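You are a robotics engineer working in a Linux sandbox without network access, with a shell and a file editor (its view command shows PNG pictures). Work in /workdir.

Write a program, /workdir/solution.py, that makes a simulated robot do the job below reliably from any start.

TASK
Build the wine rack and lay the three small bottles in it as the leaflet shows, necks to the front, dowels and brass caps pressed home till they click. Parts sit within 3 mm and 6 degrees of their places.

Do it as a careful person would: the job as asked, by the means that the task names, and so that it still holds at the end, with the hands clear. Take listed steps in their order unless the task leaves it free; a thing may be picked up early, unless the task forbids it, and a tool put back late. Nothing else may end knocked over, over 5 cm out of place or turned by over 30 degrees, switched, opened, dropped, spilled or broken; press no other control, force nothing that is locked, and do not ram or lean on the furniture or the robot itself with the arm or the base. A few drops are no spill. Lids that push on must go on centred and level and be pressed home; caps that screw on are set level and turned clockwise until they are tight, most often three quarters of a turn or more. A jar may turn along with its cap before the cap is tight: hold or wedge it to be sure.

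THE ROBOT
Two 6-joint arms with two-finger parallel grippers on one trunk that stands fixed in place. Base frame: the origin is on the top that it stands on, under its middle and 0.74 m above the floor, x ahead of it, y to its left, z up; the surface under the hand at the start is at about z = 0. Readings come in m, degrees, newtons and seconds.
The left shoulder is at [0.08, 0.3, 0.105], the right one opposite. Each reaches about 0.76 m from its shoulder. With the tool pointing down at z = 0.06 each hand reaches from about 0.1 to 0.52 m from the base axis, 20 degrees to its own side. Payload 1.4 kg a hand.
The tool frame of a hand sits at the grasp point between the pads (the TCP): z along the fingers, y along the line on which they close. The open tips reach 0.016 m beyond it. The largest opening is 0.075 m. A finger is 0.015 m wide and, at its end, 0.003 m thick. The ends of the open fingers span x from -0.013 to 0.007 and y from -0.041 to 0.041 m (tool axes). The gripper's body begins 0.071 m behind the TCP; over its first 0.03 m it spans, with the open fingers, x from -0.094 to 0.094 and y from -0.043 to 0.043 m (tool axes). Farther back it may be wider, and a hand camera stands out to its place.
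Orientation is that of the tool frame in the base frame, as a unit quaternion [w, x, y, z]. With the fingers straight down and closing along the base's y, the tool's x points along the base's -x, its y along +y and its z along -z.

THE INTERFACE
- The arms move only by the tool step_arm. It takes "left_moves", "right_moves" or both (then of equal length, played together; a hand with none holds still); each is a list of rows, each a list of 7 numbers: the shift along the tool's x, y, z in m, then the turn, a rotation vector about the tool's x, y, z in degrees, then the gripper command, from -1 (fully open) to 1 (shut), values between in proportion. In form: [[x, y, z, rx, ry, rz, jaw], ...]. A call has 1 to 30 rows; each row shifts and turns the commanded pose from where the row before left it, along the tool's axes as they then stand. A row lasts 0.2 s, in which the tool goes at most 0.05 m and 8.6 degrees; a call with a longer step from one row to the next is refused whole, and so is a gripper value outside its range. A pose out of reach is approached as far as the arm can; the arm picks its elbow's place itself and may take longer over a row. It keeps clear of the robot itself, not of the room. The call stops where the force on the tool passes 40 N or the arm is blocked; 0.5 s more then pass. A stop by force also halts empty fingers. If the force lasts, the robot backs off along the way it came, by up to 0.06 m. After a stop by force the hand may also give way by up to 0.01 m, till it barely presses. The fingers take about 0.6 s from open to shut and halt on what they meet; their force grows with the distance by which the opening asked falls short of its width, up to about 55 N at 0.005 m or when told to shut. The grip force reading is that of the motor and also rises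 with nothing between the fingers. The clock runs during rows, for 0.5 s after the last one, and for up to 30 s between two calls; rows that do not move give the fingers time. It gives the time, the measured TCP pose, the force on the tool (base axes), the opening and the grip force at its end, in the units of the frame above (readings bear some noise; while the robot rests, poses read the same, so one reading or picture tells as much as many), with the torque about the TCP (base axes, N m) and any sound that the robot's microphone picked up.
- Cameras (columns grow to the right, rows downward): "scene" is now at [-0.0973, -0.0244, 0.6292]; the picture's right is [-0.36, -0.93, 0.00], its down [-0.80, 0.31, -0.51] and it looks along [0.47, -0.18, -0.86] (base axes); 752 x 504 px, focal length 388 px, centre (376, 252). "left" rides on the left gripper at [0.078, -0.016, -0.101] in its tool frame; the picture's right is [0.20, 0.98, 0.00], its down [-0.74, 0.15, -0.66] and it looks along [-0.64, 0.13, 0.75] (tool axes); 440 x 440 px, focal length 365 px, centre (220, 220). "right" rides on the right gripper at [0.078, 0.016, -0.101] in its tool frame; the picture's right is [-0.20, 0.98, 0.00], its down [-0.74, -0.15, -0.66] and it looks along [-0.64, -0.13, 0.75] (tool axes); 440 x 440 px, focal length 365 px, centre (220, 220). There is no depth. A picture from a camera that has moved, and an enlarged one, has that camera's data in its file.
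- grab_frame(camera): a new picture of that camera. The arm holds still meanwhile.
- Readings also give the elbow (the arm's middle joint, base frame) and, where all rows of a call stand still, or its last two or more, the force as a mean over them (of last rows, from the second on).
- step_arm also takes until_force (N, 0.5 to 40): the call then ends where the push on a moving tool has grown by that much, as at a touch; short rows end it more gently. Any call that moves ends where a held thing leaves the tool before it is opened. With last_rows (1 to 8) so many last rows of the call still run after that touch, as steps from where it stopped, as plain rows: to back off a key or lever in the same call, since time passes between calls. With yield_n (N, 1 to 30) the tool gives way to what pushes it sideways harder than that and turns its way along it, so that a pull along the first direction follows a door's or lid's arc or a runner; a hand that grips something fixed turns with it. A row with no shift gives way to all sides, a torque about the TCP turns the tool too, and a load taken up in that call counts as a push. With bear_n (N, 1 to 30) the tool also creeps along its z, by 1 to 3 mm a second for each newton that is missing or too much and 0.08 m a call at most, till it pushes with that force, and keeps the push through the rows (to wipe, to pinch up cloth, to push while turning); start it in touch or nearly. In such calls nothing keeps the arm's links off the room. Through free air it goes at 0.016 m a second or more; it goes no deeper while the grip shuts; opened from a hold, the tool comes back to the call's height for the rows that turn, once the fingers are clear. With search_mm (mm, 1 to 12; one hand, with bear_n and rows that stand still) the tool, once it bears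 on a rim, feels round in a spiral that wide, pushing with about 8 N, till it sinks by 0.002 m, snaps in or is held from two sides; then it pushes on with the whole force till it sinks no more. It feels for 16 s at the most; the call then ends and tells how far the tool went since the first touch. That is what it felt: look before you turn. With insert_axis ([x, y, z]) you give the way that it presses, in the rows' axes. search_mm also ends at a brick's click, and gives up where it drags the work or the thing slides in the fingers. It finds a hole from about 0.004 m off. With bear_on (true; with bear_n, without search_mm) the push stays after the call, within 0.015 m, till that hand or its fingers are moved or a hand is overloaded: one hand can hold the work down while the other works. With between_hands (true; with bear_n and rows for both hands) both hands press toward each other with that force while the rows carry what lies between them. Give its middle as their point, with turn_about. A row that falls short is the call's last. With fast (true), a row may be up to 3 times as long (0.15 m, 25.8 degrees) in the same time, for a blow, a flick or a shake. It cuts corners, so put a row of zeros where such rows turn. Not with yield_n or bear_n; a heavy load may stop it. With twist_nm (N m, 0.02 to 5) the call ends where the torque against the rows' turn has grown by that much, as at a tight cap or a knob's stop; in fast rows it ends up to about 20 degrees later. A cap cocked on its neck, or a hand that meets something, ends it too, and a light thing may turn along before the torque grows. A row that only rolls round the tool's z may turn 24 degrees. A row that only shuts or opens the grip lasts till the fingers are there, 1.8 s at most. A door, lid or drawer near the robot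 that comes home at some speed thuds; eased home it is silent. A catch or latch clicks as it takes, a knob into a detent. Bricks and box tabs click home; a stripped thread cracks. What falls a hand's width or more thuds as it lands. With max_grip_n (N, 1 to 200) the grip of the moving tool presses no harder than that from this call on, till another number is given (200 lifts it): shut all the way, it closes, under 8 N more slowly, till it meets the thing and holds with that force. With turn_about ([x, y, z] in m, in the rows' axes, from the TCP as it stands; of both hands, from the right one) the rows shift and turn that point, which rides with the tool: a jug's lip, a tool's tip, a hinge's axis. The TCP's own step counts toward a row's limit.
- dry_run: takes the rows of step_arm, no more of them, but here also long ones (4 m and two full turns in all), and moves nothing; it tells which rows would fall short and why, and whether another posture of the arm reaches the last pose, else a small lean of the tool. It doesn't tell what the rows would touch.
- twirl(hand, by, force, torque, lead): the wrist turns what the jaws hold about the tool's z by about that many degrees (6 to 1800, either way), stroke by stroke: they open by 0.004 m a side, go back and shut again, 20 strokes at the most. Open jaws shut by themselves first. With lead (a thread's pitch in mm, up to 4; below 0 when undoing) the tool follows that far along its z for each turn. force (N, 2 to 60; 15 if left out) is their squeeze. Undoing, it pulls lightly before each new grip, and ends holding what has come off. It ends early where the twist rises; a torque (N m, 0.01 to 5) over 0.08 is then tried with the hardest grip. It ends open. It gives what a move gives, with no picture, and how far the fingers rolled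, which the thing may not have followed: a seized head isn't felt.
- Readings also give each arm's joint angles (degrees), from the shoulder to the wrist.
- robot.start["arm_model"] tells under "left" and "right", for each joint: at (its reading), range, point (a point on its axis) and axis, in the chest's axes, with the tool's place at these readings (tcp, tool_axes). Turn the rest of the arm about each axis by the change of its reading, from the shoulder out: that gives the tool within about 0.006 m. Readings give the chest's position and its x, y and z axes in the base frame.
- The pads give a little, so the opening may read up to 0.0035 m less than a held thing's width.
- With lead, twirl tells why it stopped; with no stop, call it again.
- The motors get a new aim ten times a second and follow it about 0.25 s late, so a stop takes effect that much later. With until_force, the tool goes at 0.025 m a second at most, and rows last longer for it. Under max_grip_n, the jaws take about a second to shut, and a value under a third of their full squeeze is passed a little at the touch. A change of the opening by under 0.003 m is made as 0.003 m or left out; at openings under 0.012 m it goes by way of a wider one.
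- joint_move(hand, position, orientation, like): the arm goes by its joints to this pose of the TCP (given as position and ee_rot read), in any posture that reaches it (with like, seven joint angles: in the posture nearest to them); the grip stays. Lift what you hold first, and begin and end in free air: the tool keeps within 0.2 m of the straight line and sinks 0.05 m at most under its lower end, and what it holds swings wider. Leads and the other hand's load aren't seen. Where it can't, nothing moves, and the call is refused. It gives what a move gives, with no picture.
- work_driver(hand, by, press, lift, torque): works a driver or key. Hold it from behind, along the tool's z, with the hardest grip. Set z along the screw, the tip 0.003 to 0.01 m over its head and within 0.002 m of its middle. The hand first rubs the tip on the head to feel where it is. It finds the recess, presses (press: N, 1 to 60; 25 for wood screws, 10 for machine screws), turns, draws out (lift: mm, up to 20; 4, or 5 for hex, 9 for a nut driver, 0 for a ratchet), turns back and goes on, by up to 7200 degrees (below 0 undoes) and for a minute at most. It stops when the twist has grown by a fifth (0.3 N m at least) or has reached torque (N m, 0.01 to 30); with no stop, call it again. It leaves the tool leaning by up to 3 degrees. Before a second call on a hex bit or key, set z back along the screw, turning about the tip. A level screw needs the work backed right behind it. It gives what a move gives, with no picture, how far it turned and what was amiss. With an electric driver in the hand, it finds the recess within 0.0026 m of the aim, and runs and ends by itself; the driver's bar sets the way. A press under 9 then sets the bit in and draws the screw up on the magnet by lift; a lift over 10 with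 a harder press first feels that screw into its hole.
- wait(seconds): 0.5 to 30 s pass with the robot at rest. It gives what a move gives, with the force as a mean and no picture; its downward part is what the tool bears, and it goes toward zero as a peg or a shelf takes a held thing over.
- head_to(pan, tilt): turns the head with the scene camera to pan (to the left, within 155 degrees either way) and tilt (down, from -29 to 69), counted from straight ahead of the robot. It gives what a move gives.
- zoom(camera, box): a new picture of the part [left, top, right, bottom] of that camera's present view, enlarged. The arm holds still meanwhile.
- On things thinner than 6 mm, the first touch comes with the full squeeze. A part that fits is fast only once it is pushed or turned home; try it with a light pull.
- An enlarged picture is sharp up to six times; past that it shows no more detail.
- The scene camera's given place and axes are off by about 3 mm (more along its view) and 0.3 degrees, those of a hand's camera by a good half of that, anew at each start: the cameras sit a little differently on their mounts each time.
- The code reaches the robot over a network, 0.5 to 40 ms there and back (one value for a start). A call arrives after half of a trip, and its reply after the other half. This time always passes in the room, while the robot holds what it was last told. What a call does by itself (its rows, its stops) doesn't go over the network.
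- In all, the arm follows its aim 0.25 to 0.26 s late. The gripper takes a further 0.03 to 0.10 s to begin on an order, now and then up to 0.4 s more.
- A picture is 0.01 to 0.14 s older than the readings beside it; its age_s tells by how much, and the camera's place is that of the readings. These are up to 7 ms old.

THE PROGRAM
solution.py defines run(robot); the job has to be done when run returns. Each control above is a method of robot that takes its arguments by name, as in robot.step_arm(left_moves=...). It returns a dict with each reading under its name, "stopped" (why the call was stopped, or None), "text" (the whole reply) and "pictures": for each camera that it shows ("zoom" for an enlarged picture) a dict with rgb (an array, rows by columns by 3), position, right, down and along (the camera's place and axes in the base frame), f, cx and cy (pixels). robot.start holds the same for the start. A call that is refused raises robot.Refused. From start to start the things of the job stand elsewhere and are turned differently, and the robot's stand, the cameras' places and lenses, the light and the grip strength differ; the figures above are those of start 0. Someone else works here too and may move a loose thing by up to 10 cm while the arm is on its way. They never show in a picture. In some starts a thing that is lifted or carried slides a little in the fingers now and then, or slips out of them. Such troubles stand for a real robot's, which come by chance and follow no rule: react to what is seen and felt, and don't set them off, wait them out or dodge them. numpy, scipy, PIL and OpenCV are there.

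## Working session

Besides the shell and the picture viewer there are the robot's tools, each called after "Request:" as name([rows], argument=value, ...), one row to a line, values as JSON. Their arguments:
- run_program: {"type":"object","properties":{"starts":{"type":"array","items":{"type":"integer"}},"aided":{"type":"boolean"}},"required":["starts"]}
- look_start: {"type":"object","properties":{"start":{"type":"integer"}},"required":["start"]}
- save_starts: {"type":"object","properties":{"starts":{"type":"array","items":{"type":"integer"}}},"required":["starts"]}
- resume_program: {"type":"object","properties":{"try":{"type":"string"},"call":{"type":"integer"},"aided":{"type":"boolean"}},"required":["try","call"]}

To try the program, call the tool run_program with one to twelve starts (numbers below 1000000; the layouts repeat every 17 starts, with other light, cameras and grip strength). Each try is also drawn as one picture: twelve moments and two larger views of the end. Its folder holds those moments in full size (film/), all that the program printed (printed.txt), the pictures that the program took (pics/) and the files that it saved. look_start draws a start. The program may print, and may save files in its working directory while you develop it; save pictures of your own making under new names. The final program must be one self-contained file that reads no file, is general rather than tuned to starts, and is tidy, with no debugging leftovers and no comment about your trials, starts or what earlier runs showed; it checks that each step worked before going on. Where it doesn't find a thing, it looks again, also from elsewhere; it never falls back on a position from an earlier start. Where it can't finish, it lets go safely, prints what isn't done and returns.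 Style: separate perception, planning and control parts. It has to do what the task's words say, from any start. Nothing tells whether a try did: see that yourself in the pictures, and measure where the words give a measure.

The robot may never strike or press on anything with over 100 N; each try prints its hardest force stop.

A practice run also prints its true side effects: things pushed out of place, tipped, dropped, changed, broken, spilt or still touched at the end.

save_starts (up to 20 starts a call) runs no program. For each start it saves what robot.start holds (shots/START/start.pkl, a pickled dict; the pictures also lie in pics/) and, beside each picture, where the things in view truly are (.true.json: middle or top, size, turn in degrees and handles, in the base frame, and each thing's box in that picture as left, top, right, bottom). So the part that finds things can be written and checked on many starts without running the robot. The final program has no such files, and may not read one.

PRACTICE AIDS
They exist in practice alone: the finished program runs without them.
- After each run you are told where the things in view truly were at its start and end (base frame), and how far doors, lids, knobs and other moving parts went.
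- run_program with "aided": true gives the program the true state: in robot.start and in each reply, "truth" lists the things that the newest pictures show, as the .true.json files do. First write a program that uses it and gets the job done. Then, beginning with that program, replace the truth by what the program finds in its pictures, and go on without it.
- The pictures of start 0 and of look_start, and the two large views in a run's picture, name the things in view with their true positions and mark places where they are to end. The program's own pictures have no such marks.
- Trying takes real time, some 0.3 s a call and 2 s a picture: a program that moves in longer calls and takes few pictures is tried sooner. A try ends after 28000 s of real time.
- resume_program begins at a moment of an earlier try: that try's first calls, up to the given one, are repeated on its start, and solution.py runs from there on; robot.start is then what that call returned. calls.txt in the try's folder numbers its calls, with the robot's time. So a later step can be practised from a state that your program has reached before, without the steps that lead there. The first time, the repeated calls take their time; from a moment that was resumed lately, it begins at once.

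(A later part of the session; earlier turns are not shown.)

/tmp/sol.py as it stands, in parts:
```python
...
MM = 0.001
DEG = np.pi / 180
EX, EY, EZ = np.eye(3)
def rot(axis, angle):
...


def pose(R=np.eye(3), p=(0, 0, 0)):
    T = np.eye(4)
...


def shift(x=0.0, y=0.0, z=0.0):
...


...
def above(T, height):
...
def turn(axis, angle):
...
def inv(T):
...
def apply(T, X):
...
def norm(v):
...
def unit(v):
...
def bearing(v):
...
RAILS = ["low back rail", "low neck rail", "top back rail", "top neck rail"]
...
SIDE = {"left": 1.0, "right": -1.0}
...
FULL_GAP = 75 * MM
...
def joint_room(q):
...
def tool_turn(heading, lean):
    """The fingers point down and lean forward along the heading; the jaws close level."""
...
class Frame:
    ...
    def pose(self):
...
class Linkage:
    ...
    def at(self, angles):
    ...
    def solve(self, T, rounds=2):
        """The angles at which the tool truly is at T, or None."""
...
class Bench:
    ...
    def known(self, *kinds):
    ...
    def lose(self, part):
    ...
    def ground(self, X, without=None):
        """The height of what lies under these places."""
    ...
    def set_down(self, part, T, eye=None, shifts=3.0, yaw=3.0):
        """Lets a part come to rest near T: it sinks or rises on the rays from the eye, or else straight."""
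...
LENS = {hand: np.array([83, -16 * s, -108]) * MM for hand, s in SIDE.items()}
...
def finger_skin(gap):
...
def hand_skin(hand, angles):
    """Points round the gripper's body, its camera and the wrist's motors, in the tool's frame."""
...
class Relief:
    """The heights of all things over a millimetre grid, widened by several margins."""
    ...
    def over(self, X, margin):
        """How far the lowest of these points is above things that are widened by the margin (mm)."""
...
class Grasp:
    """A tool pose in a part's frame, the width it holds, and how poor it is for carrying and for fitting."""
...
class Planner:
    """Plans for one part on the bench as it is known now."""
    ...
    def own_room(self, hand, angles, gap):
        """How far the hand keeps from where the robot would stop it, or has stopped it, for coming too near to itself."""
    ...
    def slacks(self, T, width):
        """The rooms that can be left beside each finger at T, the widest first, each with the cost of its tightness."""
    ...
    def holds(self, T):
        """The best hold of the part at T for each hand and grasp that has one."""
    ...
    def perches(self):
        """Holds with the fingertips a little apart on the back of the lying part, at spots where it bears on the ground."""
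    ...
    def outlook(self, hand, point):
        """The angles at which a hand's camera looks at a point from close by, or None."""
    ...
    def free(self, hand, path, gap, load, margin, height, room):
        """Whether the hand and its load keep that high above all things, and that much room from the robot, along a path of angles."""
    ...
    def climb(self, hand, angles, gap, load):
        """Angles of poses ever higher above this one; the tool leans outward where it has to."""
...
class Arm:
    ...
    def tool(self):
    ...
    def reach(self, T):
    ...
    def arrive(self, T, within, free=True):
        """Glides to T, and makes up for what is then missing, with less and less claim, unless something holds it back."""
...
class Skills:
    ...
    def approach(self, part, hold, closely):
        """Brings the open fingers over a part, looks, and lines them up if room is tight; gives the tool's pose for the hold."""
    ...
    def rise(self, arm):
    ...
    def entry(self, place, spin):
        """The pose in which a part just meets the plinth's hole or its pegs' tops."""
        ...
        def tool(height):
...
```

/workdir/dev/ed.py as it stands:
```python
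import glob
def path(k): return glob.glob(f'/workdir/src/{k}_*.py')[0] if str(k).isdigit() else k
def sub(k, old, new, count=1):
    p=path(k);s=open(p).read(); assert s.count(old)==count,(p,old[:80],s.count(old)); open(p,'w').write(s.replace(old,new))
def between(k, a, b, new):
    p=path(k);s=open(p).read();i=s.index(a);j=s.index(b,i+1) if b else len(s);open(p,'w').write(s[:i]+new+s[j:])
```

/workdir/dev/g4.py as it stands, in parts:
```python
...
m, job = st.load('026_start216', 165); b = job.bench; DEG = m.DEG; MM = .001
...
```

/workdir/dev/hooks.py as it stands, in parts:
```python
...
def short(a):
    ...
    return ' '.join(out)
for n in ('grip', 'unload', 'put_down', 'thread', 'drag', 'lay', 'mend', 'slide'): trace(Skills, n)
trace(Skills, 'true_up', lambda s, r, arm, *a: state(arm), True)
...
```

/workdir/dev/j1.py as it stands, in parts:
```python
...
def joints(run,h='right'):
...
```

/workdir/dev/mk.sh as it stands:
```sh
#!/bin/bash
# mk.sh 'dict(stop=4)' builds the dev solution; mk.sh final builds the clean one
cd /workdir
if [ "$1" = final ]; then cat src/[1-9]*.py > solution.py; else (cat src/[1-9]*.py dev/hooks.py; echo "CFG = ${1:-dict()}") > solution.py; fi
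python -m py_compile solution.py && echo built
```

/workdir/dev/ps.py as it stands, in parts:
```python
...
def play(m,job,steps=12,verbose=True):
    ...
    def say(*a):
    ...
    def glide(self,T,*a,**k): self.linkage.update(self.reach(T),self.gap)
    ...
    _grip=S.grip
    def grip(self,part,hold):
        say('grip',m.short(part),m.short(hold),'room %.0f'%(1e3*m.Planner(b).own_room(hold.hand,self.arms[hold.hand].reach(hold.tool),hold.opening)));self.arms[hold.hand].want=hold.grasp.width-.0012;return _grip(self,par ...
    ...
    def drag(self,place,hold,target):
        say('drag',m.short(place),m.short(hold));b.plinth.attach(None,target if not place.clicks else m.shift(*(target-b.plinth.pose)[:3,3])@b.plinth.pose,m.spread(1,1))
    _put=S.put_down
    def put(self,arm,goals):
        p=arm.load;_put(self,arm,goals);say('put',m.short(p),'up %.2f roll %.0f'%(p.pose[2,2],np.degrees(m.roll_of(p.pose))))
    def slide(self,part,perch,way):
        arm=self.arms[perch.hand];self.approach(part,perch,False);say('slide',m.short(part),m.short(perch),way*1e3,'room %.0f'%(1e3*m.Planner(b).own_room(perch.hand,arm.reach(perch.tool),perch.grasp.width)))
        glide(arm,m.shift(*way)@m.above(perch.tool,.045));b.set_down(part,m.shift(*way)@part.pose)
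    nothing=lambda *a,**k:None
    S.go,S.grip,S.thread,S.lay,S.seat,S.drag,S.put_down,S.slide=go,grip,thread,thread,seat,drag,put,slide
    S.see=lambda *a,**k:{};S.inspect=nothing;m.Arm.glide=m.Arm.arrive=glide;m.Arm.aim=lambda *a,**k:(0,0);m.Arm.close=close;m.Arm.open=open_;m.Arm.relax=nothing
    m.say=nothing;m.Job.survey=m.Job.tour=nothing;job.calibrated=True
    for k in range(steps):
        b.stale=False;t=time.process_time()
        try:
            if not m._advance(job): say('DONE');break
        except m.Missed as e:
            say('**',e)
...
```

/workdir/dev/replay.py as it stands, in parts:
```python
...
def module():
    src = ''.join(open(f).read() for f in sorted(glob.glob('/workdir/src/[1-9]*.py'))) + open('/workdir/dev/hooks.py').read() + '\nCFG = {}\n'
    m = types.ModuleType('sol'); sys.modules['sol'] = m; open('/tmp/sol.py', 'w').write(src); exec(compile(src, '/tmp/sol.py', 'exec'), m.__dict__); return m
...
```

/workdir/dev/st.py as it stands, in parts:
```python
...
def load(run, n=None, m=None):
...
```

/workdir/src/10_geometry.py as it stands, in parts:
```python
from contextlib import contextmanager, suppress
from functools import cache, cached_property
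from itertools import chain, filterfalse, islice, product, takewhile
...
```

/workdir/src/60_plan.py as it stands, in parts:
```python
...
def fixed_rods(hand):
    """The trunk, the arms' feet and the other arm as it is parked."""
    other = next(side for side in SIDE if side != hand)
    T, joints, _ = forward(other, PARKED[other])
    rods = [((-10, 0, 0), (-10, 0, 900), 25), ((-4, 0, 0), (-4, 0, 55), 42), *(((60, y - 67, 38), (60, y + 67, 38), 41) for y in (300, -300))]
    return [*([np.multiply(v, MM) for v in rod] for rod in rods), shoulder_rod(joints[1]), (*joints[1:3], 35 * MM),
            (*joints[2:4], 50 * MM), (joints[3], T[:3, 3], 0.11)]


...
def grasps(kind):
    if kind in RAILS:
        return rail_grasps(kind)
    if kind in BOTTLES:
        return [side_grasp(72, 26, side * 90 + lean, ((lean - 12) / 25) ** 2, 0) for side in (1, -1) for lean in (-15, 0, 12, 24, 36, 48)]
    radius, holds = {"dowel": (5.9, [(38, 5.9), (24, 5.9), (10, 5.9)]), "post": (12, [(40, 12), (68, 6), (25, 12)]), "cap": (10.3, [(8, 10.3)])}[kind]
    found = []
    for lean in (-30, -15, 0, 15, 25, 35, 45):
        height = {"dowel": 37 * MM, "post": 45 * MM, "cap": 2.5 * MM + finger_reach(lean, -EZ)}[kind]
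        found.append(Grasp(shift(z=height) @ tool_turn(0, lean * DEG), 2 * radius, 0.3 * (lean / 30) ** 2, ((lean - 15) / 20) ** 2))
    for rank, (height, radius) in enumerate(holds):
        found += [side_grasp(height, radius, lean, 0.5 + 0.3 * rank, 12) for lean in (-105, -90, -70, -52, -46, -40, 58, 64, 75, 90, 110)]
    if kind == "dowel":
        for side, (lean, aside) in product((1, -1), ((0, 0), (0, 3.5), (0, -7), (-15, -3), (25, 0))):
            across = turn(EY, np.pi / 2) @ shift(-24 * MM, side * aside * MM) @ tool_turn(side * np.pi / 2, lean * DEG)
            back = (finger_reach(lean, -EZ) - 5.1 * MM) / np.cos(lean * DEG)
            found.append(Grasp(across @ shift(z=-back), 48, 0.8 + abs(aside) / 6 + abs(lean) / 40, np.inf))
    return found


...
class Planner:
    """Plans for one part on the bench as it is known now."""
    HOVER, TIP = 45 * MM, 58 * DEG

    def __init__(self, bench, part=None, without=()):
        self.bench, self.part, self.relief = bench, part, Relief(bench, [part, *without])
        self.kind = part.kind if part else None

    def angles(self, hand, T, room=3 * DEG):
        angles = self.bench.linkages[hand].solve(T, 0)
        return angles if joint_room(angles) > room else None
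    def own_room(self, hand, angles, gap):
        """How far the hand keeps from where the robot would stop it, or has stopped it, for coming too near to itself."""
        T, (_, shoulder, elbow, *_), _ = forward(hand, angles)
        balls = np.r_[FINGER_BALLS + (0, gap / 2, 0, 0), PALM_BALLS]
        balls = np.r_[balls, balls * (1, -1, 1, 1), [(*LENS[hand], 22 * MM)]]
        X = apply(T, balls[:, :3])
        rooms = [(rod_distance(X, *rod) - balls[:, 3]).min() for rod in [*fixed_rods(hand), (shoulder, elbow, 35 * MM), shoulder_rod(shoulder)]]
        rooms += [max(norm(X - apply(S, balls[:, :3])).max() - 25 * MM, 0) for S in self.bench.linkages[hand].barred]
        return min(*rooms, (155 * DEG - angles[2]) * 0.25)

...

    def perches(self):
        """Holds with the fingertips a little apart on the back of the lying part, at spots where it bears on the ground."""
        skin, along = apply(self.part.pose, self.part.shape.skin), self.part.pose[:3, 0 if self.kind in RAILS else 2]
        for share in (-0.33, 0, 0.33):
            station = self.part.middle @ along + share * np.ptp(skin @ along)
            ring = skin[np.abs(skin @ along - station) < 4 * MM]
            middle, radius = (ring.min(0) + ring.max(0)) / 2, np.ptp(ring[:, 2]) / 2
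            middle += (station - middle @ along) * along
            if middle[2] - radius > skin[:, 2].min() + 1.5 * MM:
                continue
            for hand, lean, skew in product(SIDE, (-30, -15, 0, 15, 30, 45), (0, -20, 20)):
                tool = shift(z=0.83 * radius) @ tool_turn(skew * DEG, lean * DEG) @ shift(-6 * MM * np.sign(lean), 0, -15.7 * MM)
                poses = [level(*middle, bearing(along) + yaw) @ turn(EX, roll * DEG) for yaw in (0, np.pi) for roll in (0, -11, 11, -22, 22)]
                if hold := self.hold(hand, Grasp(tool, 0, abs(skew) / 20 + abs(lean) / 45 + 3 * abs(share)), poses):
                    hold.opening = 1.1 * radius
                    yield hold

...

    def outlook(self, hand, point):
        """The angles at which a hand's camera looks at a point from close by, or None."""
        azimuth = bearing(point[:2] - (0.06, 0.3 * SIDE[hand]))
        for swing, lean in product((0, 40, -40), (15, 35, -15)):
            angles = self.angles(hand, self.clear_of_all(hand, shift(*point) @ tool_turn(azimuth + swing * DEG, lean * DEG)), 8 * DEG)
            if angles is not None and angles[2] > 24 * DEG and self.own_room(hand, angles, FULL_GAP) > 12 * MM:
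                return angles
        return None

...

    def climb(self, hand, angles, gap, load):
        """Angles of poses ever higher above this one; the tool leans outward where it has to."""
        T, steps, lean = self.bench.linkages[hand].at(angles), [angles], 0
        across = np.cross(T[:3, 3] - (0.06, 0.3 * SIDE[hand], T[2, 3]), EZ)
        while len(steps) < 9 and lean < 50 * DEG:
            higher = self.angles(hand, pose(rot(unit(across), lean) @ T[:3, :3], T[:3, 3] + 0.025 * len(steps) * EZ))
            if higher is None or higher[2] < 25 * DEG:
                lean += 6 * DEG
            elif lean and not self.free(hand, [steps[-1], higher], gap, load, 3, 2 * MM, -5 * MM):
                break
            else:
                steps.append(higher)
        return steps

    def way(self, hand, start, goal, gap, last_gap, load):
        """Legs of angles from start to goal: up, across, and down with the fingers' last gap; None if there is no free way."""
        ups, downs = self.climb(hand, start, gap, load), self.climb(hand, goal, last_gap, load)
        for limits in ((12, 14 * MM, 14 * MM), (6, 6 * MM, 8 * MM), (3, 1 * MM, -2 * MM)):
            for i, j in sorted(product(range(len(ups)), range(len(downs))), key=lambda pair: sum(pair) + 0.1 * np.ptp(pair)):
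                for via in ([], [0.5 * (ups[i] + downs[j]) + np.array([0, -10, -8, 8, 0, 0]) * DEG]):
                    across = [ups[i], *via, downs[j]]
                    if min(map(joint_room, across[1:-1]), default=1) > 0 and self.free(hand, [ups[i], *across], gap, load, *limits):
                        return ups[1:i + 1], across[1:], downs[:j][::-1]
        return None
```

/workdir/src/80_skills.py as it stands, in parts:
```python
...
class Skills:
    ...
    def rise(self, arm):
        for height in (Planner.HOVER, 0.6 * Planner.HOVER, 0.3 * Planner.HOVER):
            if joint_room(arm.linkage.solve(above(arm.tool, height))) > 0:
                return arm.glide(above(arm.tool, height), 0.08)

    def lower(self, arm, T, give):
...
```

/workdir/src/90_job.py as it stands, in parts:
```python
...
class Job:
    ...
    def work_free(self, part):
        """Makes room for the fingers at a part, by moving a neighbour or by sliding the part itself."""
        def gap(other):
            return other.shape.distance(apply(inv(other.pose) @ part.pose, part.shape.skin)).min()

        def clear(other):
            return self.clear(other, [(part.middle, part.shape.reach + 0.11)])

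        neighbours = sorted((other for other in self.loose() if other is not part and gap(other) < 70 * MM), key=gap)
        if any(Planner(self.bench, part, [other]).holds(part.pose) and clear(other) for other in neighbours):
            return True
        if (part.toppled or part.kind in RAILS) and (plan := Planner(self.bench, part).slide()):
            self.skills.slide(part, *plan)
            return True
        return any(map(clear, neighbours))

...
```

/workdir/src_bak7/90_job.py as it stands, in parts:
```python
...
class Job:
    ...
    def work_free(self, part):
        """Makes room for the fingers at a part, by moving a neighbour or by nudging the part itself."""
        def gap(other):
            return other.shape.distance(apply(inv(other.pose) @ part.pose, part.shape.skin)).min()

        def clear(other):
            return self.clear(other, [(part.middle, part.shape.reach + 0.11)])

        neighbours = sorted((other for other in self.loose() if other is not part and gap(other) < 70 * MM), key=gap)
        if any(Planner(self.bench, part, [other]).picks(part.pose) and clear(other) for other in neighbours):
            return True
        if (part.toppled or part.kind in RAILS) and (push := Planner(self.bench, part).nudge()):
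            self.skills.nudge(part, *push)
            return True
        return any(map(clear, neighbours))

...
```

```bash
cd /workdir; cat > dev/e10.py <<'EOF'
from ed import *
sub(60, '(*joints[1:3], 35 * MM),\n', '(*joints[1:3], 45 * MM),\n')
sub(60, '[(*LENS[hand], 22 * MM)]', '[(*LENS[hand], 28 * MM)]')
sub(60, '''        self.bench, self.part, self.relief = bench, part, Relief(bench, [part, *without])
        self.kind = part.kind if part else None
''', '''        self.bench, self.part, self.without = bench, part, [part, *without]
        self.kind = part.kind if part else None

    @cached_property
    def relief(self):
        return Relief(self.bench, self.without)
''')
sub(60, '''        found = []
        for P in poses:
            T = P @ grasp.tool
            low = self.angles(hand, T) if T[2, 2] < -0.35 and abs(T[2, 1]) < (0.87 if self.kind in RAILS else 0.42) else None
''', '''        found, most_roll = [], 0.87 if self.kind in RAILS or not grasp.width else 0.42
        for P in poses:
            T = P @ grasp.tool
            low = self.angles(hand, T) if T[2, 2] < -0.35 and abs(T[2, 1]) < most_roll else None
''')
between(60, '    def perches(self):', '    def outlook(', '''    def pokes(self, ahead):
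        """Holds with the fingertips close together just behind the lying part, from which they can push it that way."""
        skin, aside = apply(self.part.pose, self.part.shape.skin), np.cross(EZ, ahead)
        tilts = [np.eye(4)] + [turn(rot(EZ, swing * DEG) @ EX, tilt * DEG) for swing in range(0, 360, 30) for tilt in (20, 35, 50)]
        for tilt, heading in product(tilts, range(0, 360, 30)):
            T = tilt @ tool_turn(heading * DEG, 0)
            tips = apply(T, finger_skin(self.POKER))
            heights = tips[:, 2] - tips[:, 2].min()
            behind = (skin @ ahead).min() - 4 * MM - (tips[heights < np.ptp(skin[:, 2]) + 3 * MM] @ ahead).max()
            spot = behind * ahead + (self.part.middle - tips[heights < 7 * MM].mean(0)) @ aside * aside
            T = shift(*spot[:2], skin[:, 2].min() + 3 * MM - tips[:, 2].min()) @ T
            grasp = Grasp(inv(self.part.pose) @ T, 0, 4 * (1 + T[2, 2]) + abs(T[:3, 1] @ ahead))
            for hold in filter(None, (self.hold(hand, grasp, [self.part.pose]) for hand in SIDE)):
                hold.opening = self.POKER
                yield hold

    def nudge(self):
        """A hold for pushing the lying part over level ground to where it can be taken, and the shift; or None."""
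        core, found = apply(self.part.pose, self.part.shape.core), []
        floor = apply(self.part.pose, self.part.shape.skin)[:, 2].min()
        for quarter in range(4):
            ahead, ways = rot(EZ, bearing(self.part.pose[:, 0 if self.kind in RAILS else 2]) + quarter * np.pi / 2) @ EX, []
            for length in (20 * MM, 45 * MM, 75 * MM, 110 * MM):
                passed = np.concatenate([core + share * length * ahead for share in np.linspace(0.2, 1, 5)])
                if self.relief.over(passed, 1) < MM or np.abs(self.bench.ground(passed, self.part) - floor).max() > 3 * MM:
                    break
                if holds := self.holds(shift(*length * ahead) @ self.part.pose):
                    ways.append((min(hold.cost + hold.grasp.cost for hold in holds.values()) + 25 * length, length * ahead))
            starts = sorted(self.pokes(ahead), key=lambda hold: hold.cost + hold.grasp.cost) if ways else []
            for (cost, way), start in product(ways, starts[:12]):
                ends = [self.hold(start.hand, start.grasp, [shift(*share * way) @ start.pose]) for share in (0.33, 0.67, 1)]
                if all(ends):
                    found.append((cost + start.grasp.cost + max(hold.cost for hold in [start, *ends]), start, way))
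        return min(found, key=lambda entry: entry[0])[1:] if found else None

''')
sub(60, 'HOVER, TIP = 45 * MM, 58 * DEG', 'HOVER, POKER, TIP = 45 * MM, 5 * MM, 58 * DEG')
sub(60, 'self.own_room(hand, angles, FULL_GAP) > 12 * MM', 'self.own_room(hand, angles, FULL_GAP) > 25 * MM')
between(60, '    def climb(self', None, '''    def climb(self, hand, angles, gap, load):
        """Angles of poses ever higher above this one; the tool leans outward where it has to."""
        T, steps, lean = self.bench.linkages[hand].at(angles), [angles], 0
        across, room = np.cross(T[:3, 3] - (0.06, 0.3 * SIDE[hand], T[2, 3]), EZ), min(self.own_room(hand, angles, gap), 0)
        while len(steps) < 9 and lean < 50 * DEG:
            higher = self.angles(hand, pose(rot(unit(across), lean) @ T[:3, :3], T[:3, 3] + 0.025 * len(steps) * EZ))
            if higher is None or higher[2] < 25 * DEG or self.own_room(hand, higher, gap) < room:
                lean += 6 * DEG
            elif lean and not self.free(hand, [steps[-1], higher], gap, load, 3, 2 * MM, room - 5 * MM):
                break
            else:
                steps.append(higher)
        return steps

    def detour(self, start, goal, free):
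        """A free path of angles from start to goal, found by growing a tree of random steps from each; or None."""
        def nearest(tree, angles):
            return min(tree, key=lambda path: norm(path[-1] - angles))

        trees, chance = ([[start]], [[goal]]), np.random.default_rng(0)
        for side in [0, 1] * 250:
            target = start + chance.random() * (goal - start) + chance.normal(0, 30 * DEG, 6)
            path = nearest(trees[side], target)
            step = path[-1] + unit(target - path[-1]) * 18 * DEG
            if joint_room(step) > 3 * DEG and step[2] > 24 * DEG and free([path[-1], step]):
                trees[side].append([*path, step])
                rest = nearest(trees[1 - side], step)
                if free([step, rest[-1]]):
                    return [*path, step, *rest[::-1]][::-1 if side else 1]
        return None

    def way(self, hand, start, goal, gap, last_gap, load):
        """Legs of angles from start to goal: up, across, and down with the fingers' last gap; None if there is no free way."""
        ups, downs = self.climb(hand, start, gap, load), self.climb(hand, goal, last_gap, load)
        for limits in ((12, 14 * MM, 14 * MM), (6, 6 * MM, 8 * MM), (3, 1 * MM, 0)):
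            for i, j in sorted(product(range(len(ups)), range(len(downs))), key=lambda pair: sum(pair) + 0.1 * np.ptp(pair)):
                for via in ([], [0.5 * (ups[i] + downs[j]) + np.array([0, -10, -8, 8, 0, 0]) * DEG]):
                    across = [ups[i], *via, downs[j]]
                    if min(map(joint_room, across[1:-1]), default=1) > 0 and self.free(hand, [ups[i], *across], gap, load, *limits):
                        return ups[1:i + 1], across[1:], downs[:j][::-1]
        ups, downs = ups[:3], downs[:3]
        room = min(5 * MM, *(self.own_room(hand, end[-1], gap) for end in (ups, downs)))
        across = self.detour(ups[-1], downs[-1], lambda path: self.free(hand, path, gap, load, 3, 3 * MM, room))
        return across and (ups[1:], across[1:], downs[-2::-1])

''')
between(80, '    def slide(self', '    def grip(', '''    def nudge(self, part, hold, way):
        """Pushes a lying part over the ground with the fingertips."""
        arm, start = self.arms[hold.hand], self.approach(part, hold, True)
        arm.arrive(start, 1.5 * MM)
        self.bench.lose(part)
        self.bench.stale = True
        arm.glide(shift(*way) @ start, 0.03, free=False)
        arm.glide(shift(*-6 * MM * unit(way)) @ arm.tool, free=False)
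        self.rise(arm)

''')
sub(80, '''        for height in (Planner.HOVER, 0.6 * Planner.HOVER, 0.3 * Planner.HOVER):
            if joint_room(arm.linkage.solve(above(arm.tool, height))) > 0:
                return arm.glide(above(arm.tool, height), 0.08)
''', '''        """Lifts a hand straight up, as far as the arm and the rest of the robot allow."""
        room = partial(Planner(self.bench).own_room, arm.hand, gap=arm.gap)
        for height in (Planner.HOVER, 0.6 * Planner.HOVER, 0.3 * Planner.HOVER):
            angles = arm.linkage.solve(above(arm.tool, height))
            if joint_room(angles) > 0 and room(angles) > min(room(arm.angles), 0) - 3 * MM:
                return arm.glide(above(arm.tool, height), 0.08)
''')
sub(10, 'from functools import cache, cached_property', 'from functools import cache, cached_property, partial')
sub(90, '''by moving a neighbour or by sliding the part itself''', '''by moving a neighbour or by pushing the part itself''')
sub(90, '''Planner(self.bench, part).slide()):
            self.skills.slide(part, *plan)''', '''Planner(self.bench, part).nudge()):
            self.skills.nudge(part, *plan)''')
sub('/workdir/dev/hooks.py', "'mend', 'slide')", "'mend', 'nudge')")
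between('/workdir/dev/ps.py', '    def slide(self', '    nothing=lambda', '''    def nudge(self,part,hold,way):
        arm=self.arms[hold.hand];self.approach(part,hold,False);say('nudge',m.short(part),m.short(hold),way*1e3,'room %.0f'%(1e3*m.Planner(b).own_room(hold.hand,arm.reach(hold.tool),hold.opening)),'tilt %.0f'%np.degrees(np.arccos(-hold.tool[2,2])))
        glide(arm,m.shift(*way)@m.above(hold.tool,.045));b.set_down(part,m.shift(*way)@part.pose)
''')
sub('/workdir/dev/ps.py', 'S.put_down,S.slide=go,grip,thread,thread,seat,drag,put,slide', 'S.put_down,S.nudge=go,grip,thread,thread,seat,drag,put,nudge')
EOF
cd dev; python e10.py && ./mk.sh 'dict(stop=4)' && python g4.py && time python ps.py 025_start175 137 10; time python ps.py 025_start199 114 8
```

```text
built
[ 93.  40.  68.  61. 100.  37.] [ 38.4 151.4  37.8] own -6 [75, 75, -774]
([], [array([-0.5, -0.2,  1.2,  1.3,  1.3,  0. ]), array([-0.5, -0.1,  1.3,  1.4,  1.6,  0. ])], [array([-0.5, -0.1,  1.4,  1.2,  1.6,  0. ]), array([-0.5, -0.2,  1.6,  1.1,  1.6,  0. ])])
[96.3 39.3 66.8 62.7 99.5 37.6] [ 10.8 148.6  47.8] own 4 [85, 85, 85]
[96.2 32.6 73.4 57.5 99.4 37.6] [ 10.9 146.1  68.7] own 9 [108, 105, 104]
[96.1 32.7 67.6 63.2 99.4 37.6] [ 10.9 146.4  93.7] own 4 [133, 130, 129]
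([array([1.7, 0.6, 1.3, 1. , 1.7, 0.7]), array([1.7, 0.6, 1.2, 1.1, 1.7, 0.7])], [array([1.7, 0.6, 1.3, 1.1, 1.5, 0.9]), array([1.4, 0.6, 1.2, 1.1, 1.4, 0.8]), array([1.2, 0.5, 1.3, 1.1, 1.6, 0.8]), array([1. , 0.3, 1.4, 1. , 1.6, 0.7]), array([0.9, 0.3, 1.4, 0.8, 1.7, 0.5]), array([0.8, 0.2, 1.4, 0.9, 1.4, 0.4]), array([0.9, 0.3, 1.5, 0.9, 1.2, 0.3]), array([0.8, 0.3, 1.4, 1.1, 1.3, 0. ]), array([ 0.6,  0.4,  1.5,  1.2,  1.3, -0. ]), array([ 0.4,  0.5,  1.3,  1.2,  1.4, -0.1]), array([ 0.3,  0.4,  1.4,  1.1,  1.6, -0.1]), array([ 0.1,  0.3,  1.4,  1.3,  1.6, -0.2]), array([-0.1,  0.1,  1.5,  1.4,  1.6, -0.2]), array([-0.2,  0.1,  1.3,  1.3,  1.5,  0. ]), array([-0.5, -0.1,  1.3,  1.4,  1.6,  0. ])], [array([-0.5, -0.1,  1.4,  1.2,  1.6,  0. ]), array([-0.5, -0.2,  1.6,  1.1,  1.6,  0. ])])
   grip post3[125 196  41] hold(left lean 0 x 0 z 45 slack 9 cost 0.9 head -30 roll 0) room 21
   put post3[345 335  41] up 1.00 roll 0
   grip post2[188 272  50] hold(left lean 0 x 0 z 45 slack 9 cost 0.9 head 14 roll 0) room 23
   put post2[315 395  41] up 1.00 roll 0
   ** there is no way to fit the dowel
   ** there is no way to fit the dowel
   ** there is no way to fit the dowel
   ** there is no way to fit the dowel
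   grip dowel2[ 90 147   6] hold(right lean 110 x -11 z 38 slack 5 cost 4.3 head 74 roll 11) room 9
   put dowel2[270 -85  22] up 0.00 roll -76
   cpu 7
   grip dowel2[270 -85  22] hold(right lean -40 x 9 z 24 slack 9 cost 1.3 head 0 roll 0) room 64
   put dowel2[ 225 -130   40] up 1.00 roll 0
   grip dowel2[ 225 -130   40] hold(left lean 14 x 0 z 37 slack 9 cost 0.9 head -75 roll 0) room 83
   fit place(dowel 95 60)
   grip low_back[264 125  19] hold(right lean 10 x 0 z 19 slack 9 cost 2.1 head 90 roll 0) room 74
   fit place(low back rail 0 60)
   drag place(low back rail 0 60) hold(right lean 0 x 0 z 18 slack 9 cost 0.2 head -26 roll 0)
   grip low_neck[312 125  25] hold(right lean 20 x 0 z 19 slack 9 cost 0.9 head 90 roll 0) room 93
   fit place(low neck rail 0 -60)
   grip rose[ 311 -502   43] hold(right lean -78 x 7 z 72 slack 9 cost 0.1 head 1 roll 0) room 153
   fit place(rose -37 95)
   grip chardonnay[ 306 -342   43] hold(right lean -78 x 7 z 72 slack 9 cost 0.0 head 1 roll 0) room 83
   fit place(chardonnay 37 95)
real	0m16.331s
user	0m16.292s
sys	0m0.150s

real	0m13.778s
user	0m13.575s
sys	0m0.269s
```

```bash
cd /workdir/dev; cat > g5.py <<'EOF'
import st, numpy as np, sys, time
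from itertools import product
np.set_printoptions(precision=0, suppress=True, linewidth=200)
m, job = st.load('026_start243', 151); b = job.bench; DEG = m.DEG; MM = .001
d = [p for p in b.known('dowel') if p.toppled][0]
print(d.middle * 1e3, d.pose[:3, 2] * 100, [(p.kind, p.middle * 1e3) for p in b.known() if m.norm(p.middle-d.middle)<.2])
P = m.Planner(b, d, b.known('post'))
core = m.apply(d.pose, d.shape.core); floor = m.apply(d.pose, d.shape.skin)[:, 2].min()
for quarter in range(4):
    ahead = m.rot(m.EZ, m.bearing(d.pose[:, 2]) + quarter * np.pi / 2) @ m.EX
    print('ahead', ahead * 100)
    for length in (.02, .045, .075, .11):
        passed = np.concatenate([core + share * length * ahead for share in np.linspace(0.2, 1, 5)])
        H = P.holds(m.shift(*length * ahead) @ d.pose)
        print('  ', length, 'over %.1f' % (P.relief.over(passed, 1) * 1e3), 'ground %.1f' % (1e3 * np.abs(b.ground(passed, d) - floor).max()), len(H), min([h.cost + h.grasp.cost for h in H.values()], default=None))
    t = time.time(); S = sorted(P.pokes(ahead), key=lambda h: h.cost + h.grasp.cost); print('  pokes', len(S), time.time() - t)
    for h in S[:5]:
        print('    ', m.short(h), h.tool[:3, 3] * 1e3, h.tool[:3, 2] * 100, [getattr(P.hold(h.hand, h.grasp, [m.shift(*k * ahead) @ h.pose]), 'cost', None) for k in (.02, .045, .075, .11)])
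EOF
python g5.py
```

```text
[132.5 235.5   5.2] [ 3.7 99.9 -2.2] [('parts board', array([287.1, 175. ,  11.8])), ('low back rail', array([264.7, 175.1,  19. ])), ('low neck rail', array([312.9, 175. ,  24.9])), ('post', array([215. , 144.1,  50.2])), ('post', array([189.1, 275.8,  50.1])), ('dowel', array([132.5, 235.5,   5.2]))]
ahead [ 3.7 99.9  0. ]
   0.02 over 2.5 ground 0.9 0 None
   0.045 over 2.5 ground 0.9 0 None
   0.075 over 2.5 ground 0.9 0 None
   0.11 over 2.5 ground 0.9 0 None
  pokes 44 0.4825446605682373
     hold(left lean 122 x -11 z -18 slack 7 cost 3.6 head -30 roll 32) [126.6 192.9  18. ] [ 28.7  49.7 -81.9] [np.float64(5.826986468856919), None, None, None]
     hold(left lean 102 x -13 z -14 slack 7 cost 4.2 head -31 roll 16) [127.8 197.2  19.4] [ 29.6  17.1 -94. ] [None, None, None, None]
     hold(left lean 80 x -13 z -12 slack 4 cost 4.9 head -118 roll -9) [134.3 199.6  19.5] [-29.6 -17.1 -94. ] [None, None, None, None]
     hold(left lean 100 x -13 z -13 slack 5 cost 5.4 head -91 roll -16) [134.3 198.5  19.4] [-29.6  17.1 -94. ] [np.float64(8.961297725385773), np.float64(8.198040419337795), None, None]
     hold(left lean 90 x -13 z -13 slack 4 cost 4.8 head -148 roll -9) [134.9 198.1  19.5] [-34.2   0.  -94. ] [np.float64(8.51907477745429), None, None, None]
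ahead [-99.9   3.7   0. ]
   0.02 over 2.5 ground 0.9 0 None
   0.045 over -17.5 ground 0.9 0 None
   0.075 over -137.0 ground 0.9 0 None
   0.11 over -137.0 ground 0.9 0 None
  pokes 0 0.266387939453125
ahead [ -3.7 -99.9   0. ]
   0.02 over 2.5 ground 0.9 0 None
   0.045 over 2.5 ground 0.9 0 None
   0.075 over 2.5 ground 0.9 4 4.11157347129865
   0.11 over 2.5 ground 0.9 29 2.4250600814187626
  pokes 1 0.24460291862487793
     hold(left lean 70 x -14 z 62 slack 2 cost 11.6 head 94 roll 28) [137.5 274.2  19.3] [-49.7 -28.7 -81.9] [None, None, None, None]
ahead [99.9 -3.7  0. ]
   0.02 over -21.5 ground 25.2 0 None
   0.045 over -21.5 ground 25.2 0 None
   0.075 over -21.5 ground 25.2 0 None
   0.11 over -21.5 ground 25.2 0 None
  pokes 0 0.35277557373046875
```

```bash
cd /workdir/dev; cat > g6.py <<'EOF'
import st, numpy as np, sys
from itertools import product
np.set_printoptions(precision=0, suppress=True, linewidth=200)
m, job = st.load('026_start243', 151); b = job.bench; DEG = m.DEG; MM = .001
d = [p for p in b.known('dowel') if p.toppled][0]
P = m.Planner(b, d, b.known('post'))
def best(tip, gap, label, n=5):
    for hand in m.SIDE:
        out = []
        for az, tilt, spin in product(range(0, 360, 15), (0, 10, 20, 30, 40, 50, 60), range(0, 360, 15)):
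            if tilt == 0 and az: continue
            R = m.rot(m.rot(m.EZ, az * DEG) @ m.EY, -tilt * DEG) @ m.tool_turn(spin * DEG, 0)[:3, :3]
            T = m.pose(R, tip - R @ (0, 0, .014))
            T = m.above(T, .003 - m.apply(T, m.finger_skin(gap))[:, 2].min())
            q = P.angles(hand, T)
            if q is None or q[2] < 24 * DEG: continue
            q2 = P.angles(hand, m.above(T, -.009), 0)
            if q2 is None: continue
            room = min(P.own_room(hand, q, gap), P.own_room(hand, q2, gap))
            if room > -.005 and P.relief.over(m.apply(T, m.hand_skin(hand, q)), 6) > .003 and P.relief.over(m.apply(T, m.finger_skin(gap)), 1) > -.001:
                out.append((room * 1e3, az, tilt, spin, q / DEG))
        out.sort(key=lambda e: -e[0])
        print(label, hand, len(out), sum(o[0] > 2 for o in out)); [print('   %.0f' % o[0], *o[1:]) for o in out[:n]]
for y in (265, 245, 225, 205, 185): best(np.array([.133, y * MM, 0]), .005, y)
EOF
python g6.py
```

```text
265 left 30 10
   12 120 30 75 [ 32.4 -14.8 145.6  74.7 105.2 113.9]
   12 165 20 270 [ 38.6 -14.3 145.9  65.   83.8 -49.4]
   11 105 40 60 [ 45.6  -4.3 142.   76.5 110.1 114.8]
   10 150 20 270 [ 44.2 -12.3 145.4  64.5  86.8 -43.4]
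   9 105 30 60 [ 39.8 -16.1 146.1  73.4 108.4 106.8]
265 right 9 4
   7 120 40 75 [75.7 54.1 55.3 36.  64.2  4.4]
   4 105 50 60 [75.9 41.  85.8  3.3 69.1 21.8]
   3 105 40 60 [77.3 46.5 69.8 23.3 73.5 19.4]
   3 105 50 75 [77.1 40.4 85.6  3.8 70.   7.7]
   -0 105 30 60 [78.8 57.1 46.1 45.8 78.1 18. ]
245 left 45 17
   12 180 20 255 [ 41.2 -17.6 145.9  65.2  78.5 -62.3]
   12 180 20 270 [ 39.2 -14.5 144.9  63.5  79.1 -49.3]
   12 195 20 270 [ 34.6 -18.8 146.5  63.8  76.5 -53.8]
   11 165 20 255 [ 46.2 -14.  144.7  64.7  81.3 -57.1]
   10 105 30 60 [ 45.5 -12.1 143.4  73.5 105.8 112.1]
245 right 14 5
   8 120 40 75 [75.1 48.4 65.6 31.6 63.9  3.9]
   4 105 50 60 [75.3 37.1 92.6  0.6 68.7 21.3]
   3 105 40 60 [76.8 41.8 78.1 19.9 73.2 18.9]
   3 105 50 75 [76.5 36.4 92.4  1.1 69.6  7.3]
   2 120 30 75 [77.3 57.8 44.2 51.3 71.   2.4]
225 left 83 50
   13 135 40 195 [  58.8    5.5  134.2   77.5   82.7 -106.3]
   13 165 20 255 [ 50.8 -10.6 142.   63.1  79.9 -52.6]
   13 180 20 255 [ 46.5 -14.5 143.6  63.1  77.1 -57. ]
   12 120 30 240 [ 66.4   4.5 135.5  67.7  88.3 -51.4]
   12 195 20 255 [ 42.6 -19.3 145.7  62.8  74.7 -60.7]
225 right 32 8
   8 120 40 75 [74.5 43.5 74.3 28.1 63.6  3.3]
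   7 105 50 60 [74.6 33.3 98.8 -1.7 68.2 20.8]
   6 120 30 75 [76.8 50.8 57.2 45.5 70.8  1.9]
   6 120 40 90 [ 75.7  42.5  75.1  27.8  64.2 -10.6]
   6 105 50 75 [75.9 32.6 98.7 -1.3 69.2  6.8]
205 left 129 96
   21 75 40 15 [ 70.4   6.5 132.   73.9 112.9  95.1]
   20 120 30 240 [ 68.5   8.1 131.3  68.1  87.2 -49.6]
   20 135 40 195 [  61.5    8.9  130.2   77.8   81.  -104.2]
   20 75 40 30 [ 70.8   3.7 133.5  75.3 112.6 110.5]
   20 120 40 195 [ 69.6  10.9 129.7  76.8  85.3 -94.7]
205 right 80 27
   9 120 40 75 [73.8 39.1 81.8 25.3 63.2  2.6]
   9 105 50 60 [ 73.9  29.7 104.7  -3.8  67.7  20.3]
   8 105 40 60 [75.6 33.5 92.1 14.6 72.5 17.9]
   8 120 30 75 [76.3 45.2 67.2 41.3 70.6  1.4]
   8 120 40 90 [ 75.1  38.   82.6  25.   63.9 -11.2]
185 left 183 142
   34 60 50 345 [ 82.8  20.2 123.7  76.9 119.2  81.8]
   34 60 40 330 [ 80.4  13.3 127.4  69.6 115.7  60.5]
   32 120 30 240 [ 70.2  11.7 126.8  68.9  86.4 -48.1]
   32 60 40 345 [ 79.2  10.6 128.5  70.8 116.3  74.5]
   32 135 20 255 [ 65.3   1.8 132.5  62.4  84.6 -37.7]
185 right 147 103
   16 105 50 60 [ 73.1  26.2 110.2  -5.5  67.1  19.7]
   16 90 50 45 [ 76.8  22.4 116.8 -12.2  81.   32.9]
   15 120 40 75 [73.1 35.  88.6 22.9 62.9  1.9]
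   15 105 50 75 [ 74.5  25.4 110.2  -5.   68.1   5.7]
   15 105 40 60 [74.9 29.6 98.3 12.5 72.1 17.4]
```

```bash
cd /workdir/dev; cat > g7.py <<'EOF'
import st, numpy as np, sys
from itertools import product
np.set_printoptions(precision=0, suppress=True, linewidth=200)
m, job = st.load('026_start243', 151); b = job.bench; DEG = m.DEG; MM = .001
d = [p for p in b.known('dowel') if p.toppled][0]
P = m.Planner(b, d, b.known('post'))
for az, tilt, spin in ((180, 20, 255), (180, 20, 270), (165, 20, 270), (120, 30, 75), (105, 30, 60), (150, 35, 270), (180, 35, 270)):
  for y in (275, 270, 265, 245, 225, 205, 185):
    R = m.rot(m.rot(m.EZ, az * DEG) @ m.EY, -tilt * DEG) @ m.tool_turn(spin * DEG, 0)[:3, :3]
    T = m.pose(R, np.array([.133, y * MM, 0]) - R @ (0, 0, .014)); T = m.above(T, .003 - m.apply(T, m.finger_skin(.005))[:, 2].min())
    qs = [P.angles('left', m.above(T, h)) for h in (-.009, 0, .018, .03, .045)]
    print(az, tilt, spin, y, [None if q is None else round(P.own_room('left', q, .005) * 1e3) for q in qs], [s for s in P.slacks(T, 0)][:1], qs[1] is not None and P.relief.over(m.apply(T, m.hand_skin('left', qs[1])), 6))
EOF
python g7.py
```

```text
180 20 255 275 [-3, 2, 1, -1, -2] [(0.0025, 5)] 0.03740261047606206
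180 20 255 270 [-1, 3, 2, 1, 0] [(0.0025, 5)] 0.03740261047606206
180 20 255 265 [1, 5, 4, 3, 2] [(0.0025, 5)] 0.03740261047606206
180 20 255 245 [12, 12, 9, 9, 12] [(0.0025, 5)] 0.03740261047606206
180 20 255 225 [13, 13, 10, 11, 14] [(0.0025, 5)] 0.03740261047606206
180 20 255 205 [18, 19, 17, 18, 21] [(0.0025, 5)] 0.03740261047606206
180 20 255 185 [28, 29, 28, 29, 31] [(0.0025, 5)] 0.03740261047606206
180 20 270 275 [3, 7, 2, 1, -1] [(0.0025, 5)] 0.039126859418564815
180 20 270 270 [5, 9, 4, 3, 1] [(0.0025, 5)] 0.039126859418564815
180 20 270 265 [8, 12, 6, 5, 3] [(0.0025, 5)] 0.039126859418564815
180 20 270 245 [12, 13, 10, 10, 13] [(0.0025, 5)] 0.039126859418564815
180 20 270 225 [6, 8, 12, 12, 15] [(0.0025, 5)] 0.039126859418564815
180 20 270 205 [5, 7, 14, 16, 20] [(0.0025, 5)] 0.039126859418564815
180 20 270 185 [8, 10, 17, 19, 22] [(0.0025, 5)] 0.039126859418564815
165 20 270 275 [7, 10, 4, 3, 0] [(0.0025, 5)] 0.031241109115792483
165 20 270 270 [10, 12, 6, 5, 3] [(0.0025, 5)] 0.031241109115792483
165 20 270 265 [12, 12, 9, 7, 5] [(0.0025, 5)] 0.031241109115792483
165 20 270 245 [10, 12, 10, 10, 13] [(0.0025, 5)] 0.031241109115792483
165 20 270 225 [6, 9, 12, 12, 15] [(0.0025, 5)] 0.031241109115792483
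165 20 270 205 [7, 10, 15, 17, 20] [(0.0025, 5)] 0.031241109115792483
165 20 270 185 [13, 16, 19, 21, 23] [(0.0025, 5)] 0.031241109115792483
120 30 75 275 [9, 10, 7, 7, None] [(0.0025, 5)] 0.029762996089168
120 30 75 270 [10, 11, 8, 8, None] [(0.0025, 5)] 0.029762996089168
120 30 75 265 [12, 12, 9, 9, None] [(0.0025, 5)] 0.029762996089168
120 30 75 245 [None, None, None, None, None] [(0.0025, 5)] False
120 30 75 225 [None, None, None, None, None] [(0.0025, 5)] False
120 30 75 205 [None, None, None, None, None] [(0.0025, 5)] False
120 30 75 185 [None, None, None, None, None] [(0.0025, 5)] False
105 30 60 275 [7, 10, 8, 6, None] [(0.0025, 5)] 0.026050685487938617
105 30 60 270 [9, 10, 11, 9, None] [(0.0025, 5)] 0.026050685487938617
105 30 60 265 [9, 10, 13, 13, None] [(0.0025, 5)] 0.026050685487938617
105 30 60 245 [10, 10, 15, 15, None] [(0.0025, 5)] 0.026050685487938617
105 30 60 225 [None, None, None, None, None] [(0.0025, 5)] False
105 30 60 205 [None, None, None, None, None] [(0.0025, 5)] False
105 30 60 185 [None, None, None, None, None] [(0.0025, 5)] False
150 35 270 275 [18, 15, 11, 11, 12] [] 0.0021554626914370018
150 35 270 270 [18, 15, 11, 11, 14] [] 0.0021554626914370018
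150 35 270 265 [18, 15, 11, 11, 14] [] 0.0021554626914370018
150 35 270 245 [18, 15, 11, 11, 13] [] 0.0021554626914370018
150 35 270 225 [20, 17, 13, 13, 16] [] 0.0021554626914370018
150 35 270 205 [27, 24, 21, 20, 23] [] 0.0021554626914370018
150 35 270 185 [38, 35, 32, 32, 34] [] 0.0021554626914370018
180 35 270 275 [19, 16, 12, 12, 9] [] 0.030044642272859336
180 35 270 270 [19, 16, 12, 12, 11] [] 0.030044642272859336
180 35 270 265 [19, 16, 12, 12, 13] [] 0.030044642272859336
180 35 270 245 [19, 16, 12, 12, 15] [] 0.030044642272859336
180 35 270 225 [20, 17, 13, 13, 16] [] 0.030044642272859336
180 35 270 205 [26, 23, 20, 20, 22] [] 0.030044642272859336
180 35 270 185 [36, 33, 30, 30, 32] [] 0.030044642272859336
```

```bash
cd /workdir/dev; cat > e11.py <<'EOF'
from ed import *
sub(60, '''for swing in range(0, 360, 30) for tilt in (20, 35, 50)]
        for tilt, heading in product(tilts, range(0, 360, 30)):''', '''for swing in range(0, 360, 15) for tilt in (18, 27, 36, 45)]
        for tilt, heading, offset in product(tilts, range(0, 360, 15), (0, 2.5 * MM, -2.5 * MM)):''')
sub(60, '''spot = behind * ahead + (self.part.middle - tips[heights < 7 * MM].mean(0)) @ aside * aside''', '''spot = behind * ahead + ((self.part.middle - tips[heights < 7 * MM].mean(0)) @ aside + offset) * aside''')
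sub(60, '''4 * (1 + T[2, 2]) + abs(T[:3, 1] @ ahead))''', '''4 * (1 + T[2, 2]) + abs(T[:3, 1] @ ahead) + bool(offset))''')
sub(60, 'starts[:12]', 'starts[:60]')
EOF
python e11.py; ./mk.sh 'dict(stop=4)'; python g5.py | cut -c1-250;  time python ps.py 025_start175 137 10
```

```text
built
[132.5 235.5   5.2] [ 3.7 99.9 -2.2] [('parts board', array([287.1, 175. ,  11.8])), ('low back rail', array([264.7, 175.1,  19. ])), ('low neck rail', array([312.9, 175. ,  24.9])), ('post', array([215. , 144.1,  50.2])), ('post', array([189.1, 275.
ahead [ 3.7 99.9  0. ]
   0.02 over 2.5 ground 0.9 0 None
   0.045 over 2.5 ground 0.9 0 None
   0.075 over 2.5 ground 0.9 0 None
   0.11 over 2.5 ground 0.9 0 None
  pokes 608 8.851725101470947
     hold(left lean 108 x -13 z -15 slack 5 cost 2.9 head -106 roll -8) [129.6 196.1  19.4] [ -8.   29.8 -95.1] [None, None, None, None]
     hold(left lean 108 x -13 z -15 slack 4 cost 4.1 head -106 roll -8) [132.1 196.   19.4] [ -8.   29.8 -95.1] [np.float64(7.767174755992771), None, None, None]
     hold(left lean 106 x -13 z -15 slack 5 cost 3.1 head -106 roll -12) [130.4 196.6  19.5] [-15.5  26.8 -95.1] [np.float64(8.274372467134778), None, None, None]
     hold(left lean 106 x -13 z -15 slack 4 cost 4.4 head -106 roll -12) [132.9 196.5  19.5] [-15.5  26.8 -95.1] [np.float64(7.10319080699465), None, None, None]
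     hold(left lean 103 x -13 z -14 slack 5 cost 3.5 head -106 roll -15) [131.3 197.3  19.3] [-21.9  21.9 -95.1] [np.float64(6.554642336133935), None, None, None]
ahead [-99.9   3.7   0. ]
   0.02 over 2.5 ground 0.9 0 None
   0.045 over -17.5 ground 0.9 0 None
   0.075 over -137.0 ground 0.9 0 None
   0.11 over -137.0 ground 0.9 0 None
  pokes 0 4.651775598526001
ahead [ -3.7 -99.9   0. ]
   0.02 over 2.5 ground 0.9 0 None
   0.045 over 2.5 ground 0.9 0 None
   0.075 over 2.5 ground 0.9 4 4.11157347129865
   0.11 over 2.5 ground 0.9 29 2.4250600814187626
  pokes 19 4.298576354980469
     hold(left lean 104 x -14 z 59 slack 2 cost 11.0 head 73 roll 25) [137.8 271.   19.1] [-39.3  22.7 -89.1] [None, None, np.float64(9.702776943457149), None]
     hold(left lean 104 x -14 z 59 slack 4 cost 10.2 head 73 roll 25) [135.3 271.1  19.1] [-39.3  22.7 -89.1] [np.float64(9.612198273468623), np.float64(7.27896634491112), np.float64(7.313551396501833), None]
     hold(left lean 70 x -14 z 62 slack 2 cost 11.4 head 94 roll 29) [137.7 274.3  19.2] [-50.9 -29.4 -80.9] [None, None, None, None]
     hold(left lean 97 x -14 z 57 slack 2 cost 11.7 head 88 roll 25) [138.3 269.3  19.1] [-43.9  11.8 -89.1] [np.float64(11.45019991634735), np.float64(10.691270443493629), None, None]
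     hold(left lean 110 x -15 z 59 slack 2 cost 11.8 head 72 roll 22) [136.8 270.9  19.5] [-32.1  32.1 -89.1] [np.float64(9.817930558886994), np.float64(7.625406735033671), None, None]
ahead [99.9 -3.7  0. ]
   0.02 over -21.5 ground 25.2 0 None
   0.045 over -21.5 ground 25.2 0 None
   0.075 over -21.5 ground 25.2 0 None
   0.11 over -21.5 ground 25.2 0 None
  pokes 0 6.1680748462677
   grip post3[125 196  41] hold(left lean 0 x 0 z 45 slack 9 cost 0.9 head -30 roll 0) room 21
   put post3[345 335  41] up 1.00 roll 0
   grip post2[188 272  50] hold(left lean 0 x 0 z 45 slack 9 cost 0.9 head 14 roll 0) room 23
   put post2[315 395  41] up 1.00 roll 0
   cpu 8
   ** there is no way to fit the dowel
   ** there is no way to fit the dowel
   ** there is no way to fit the dowel
   ** there is no way to fit the dowel
real	0m34.021s
user	0m33.989s
sys	0m0.208s
```

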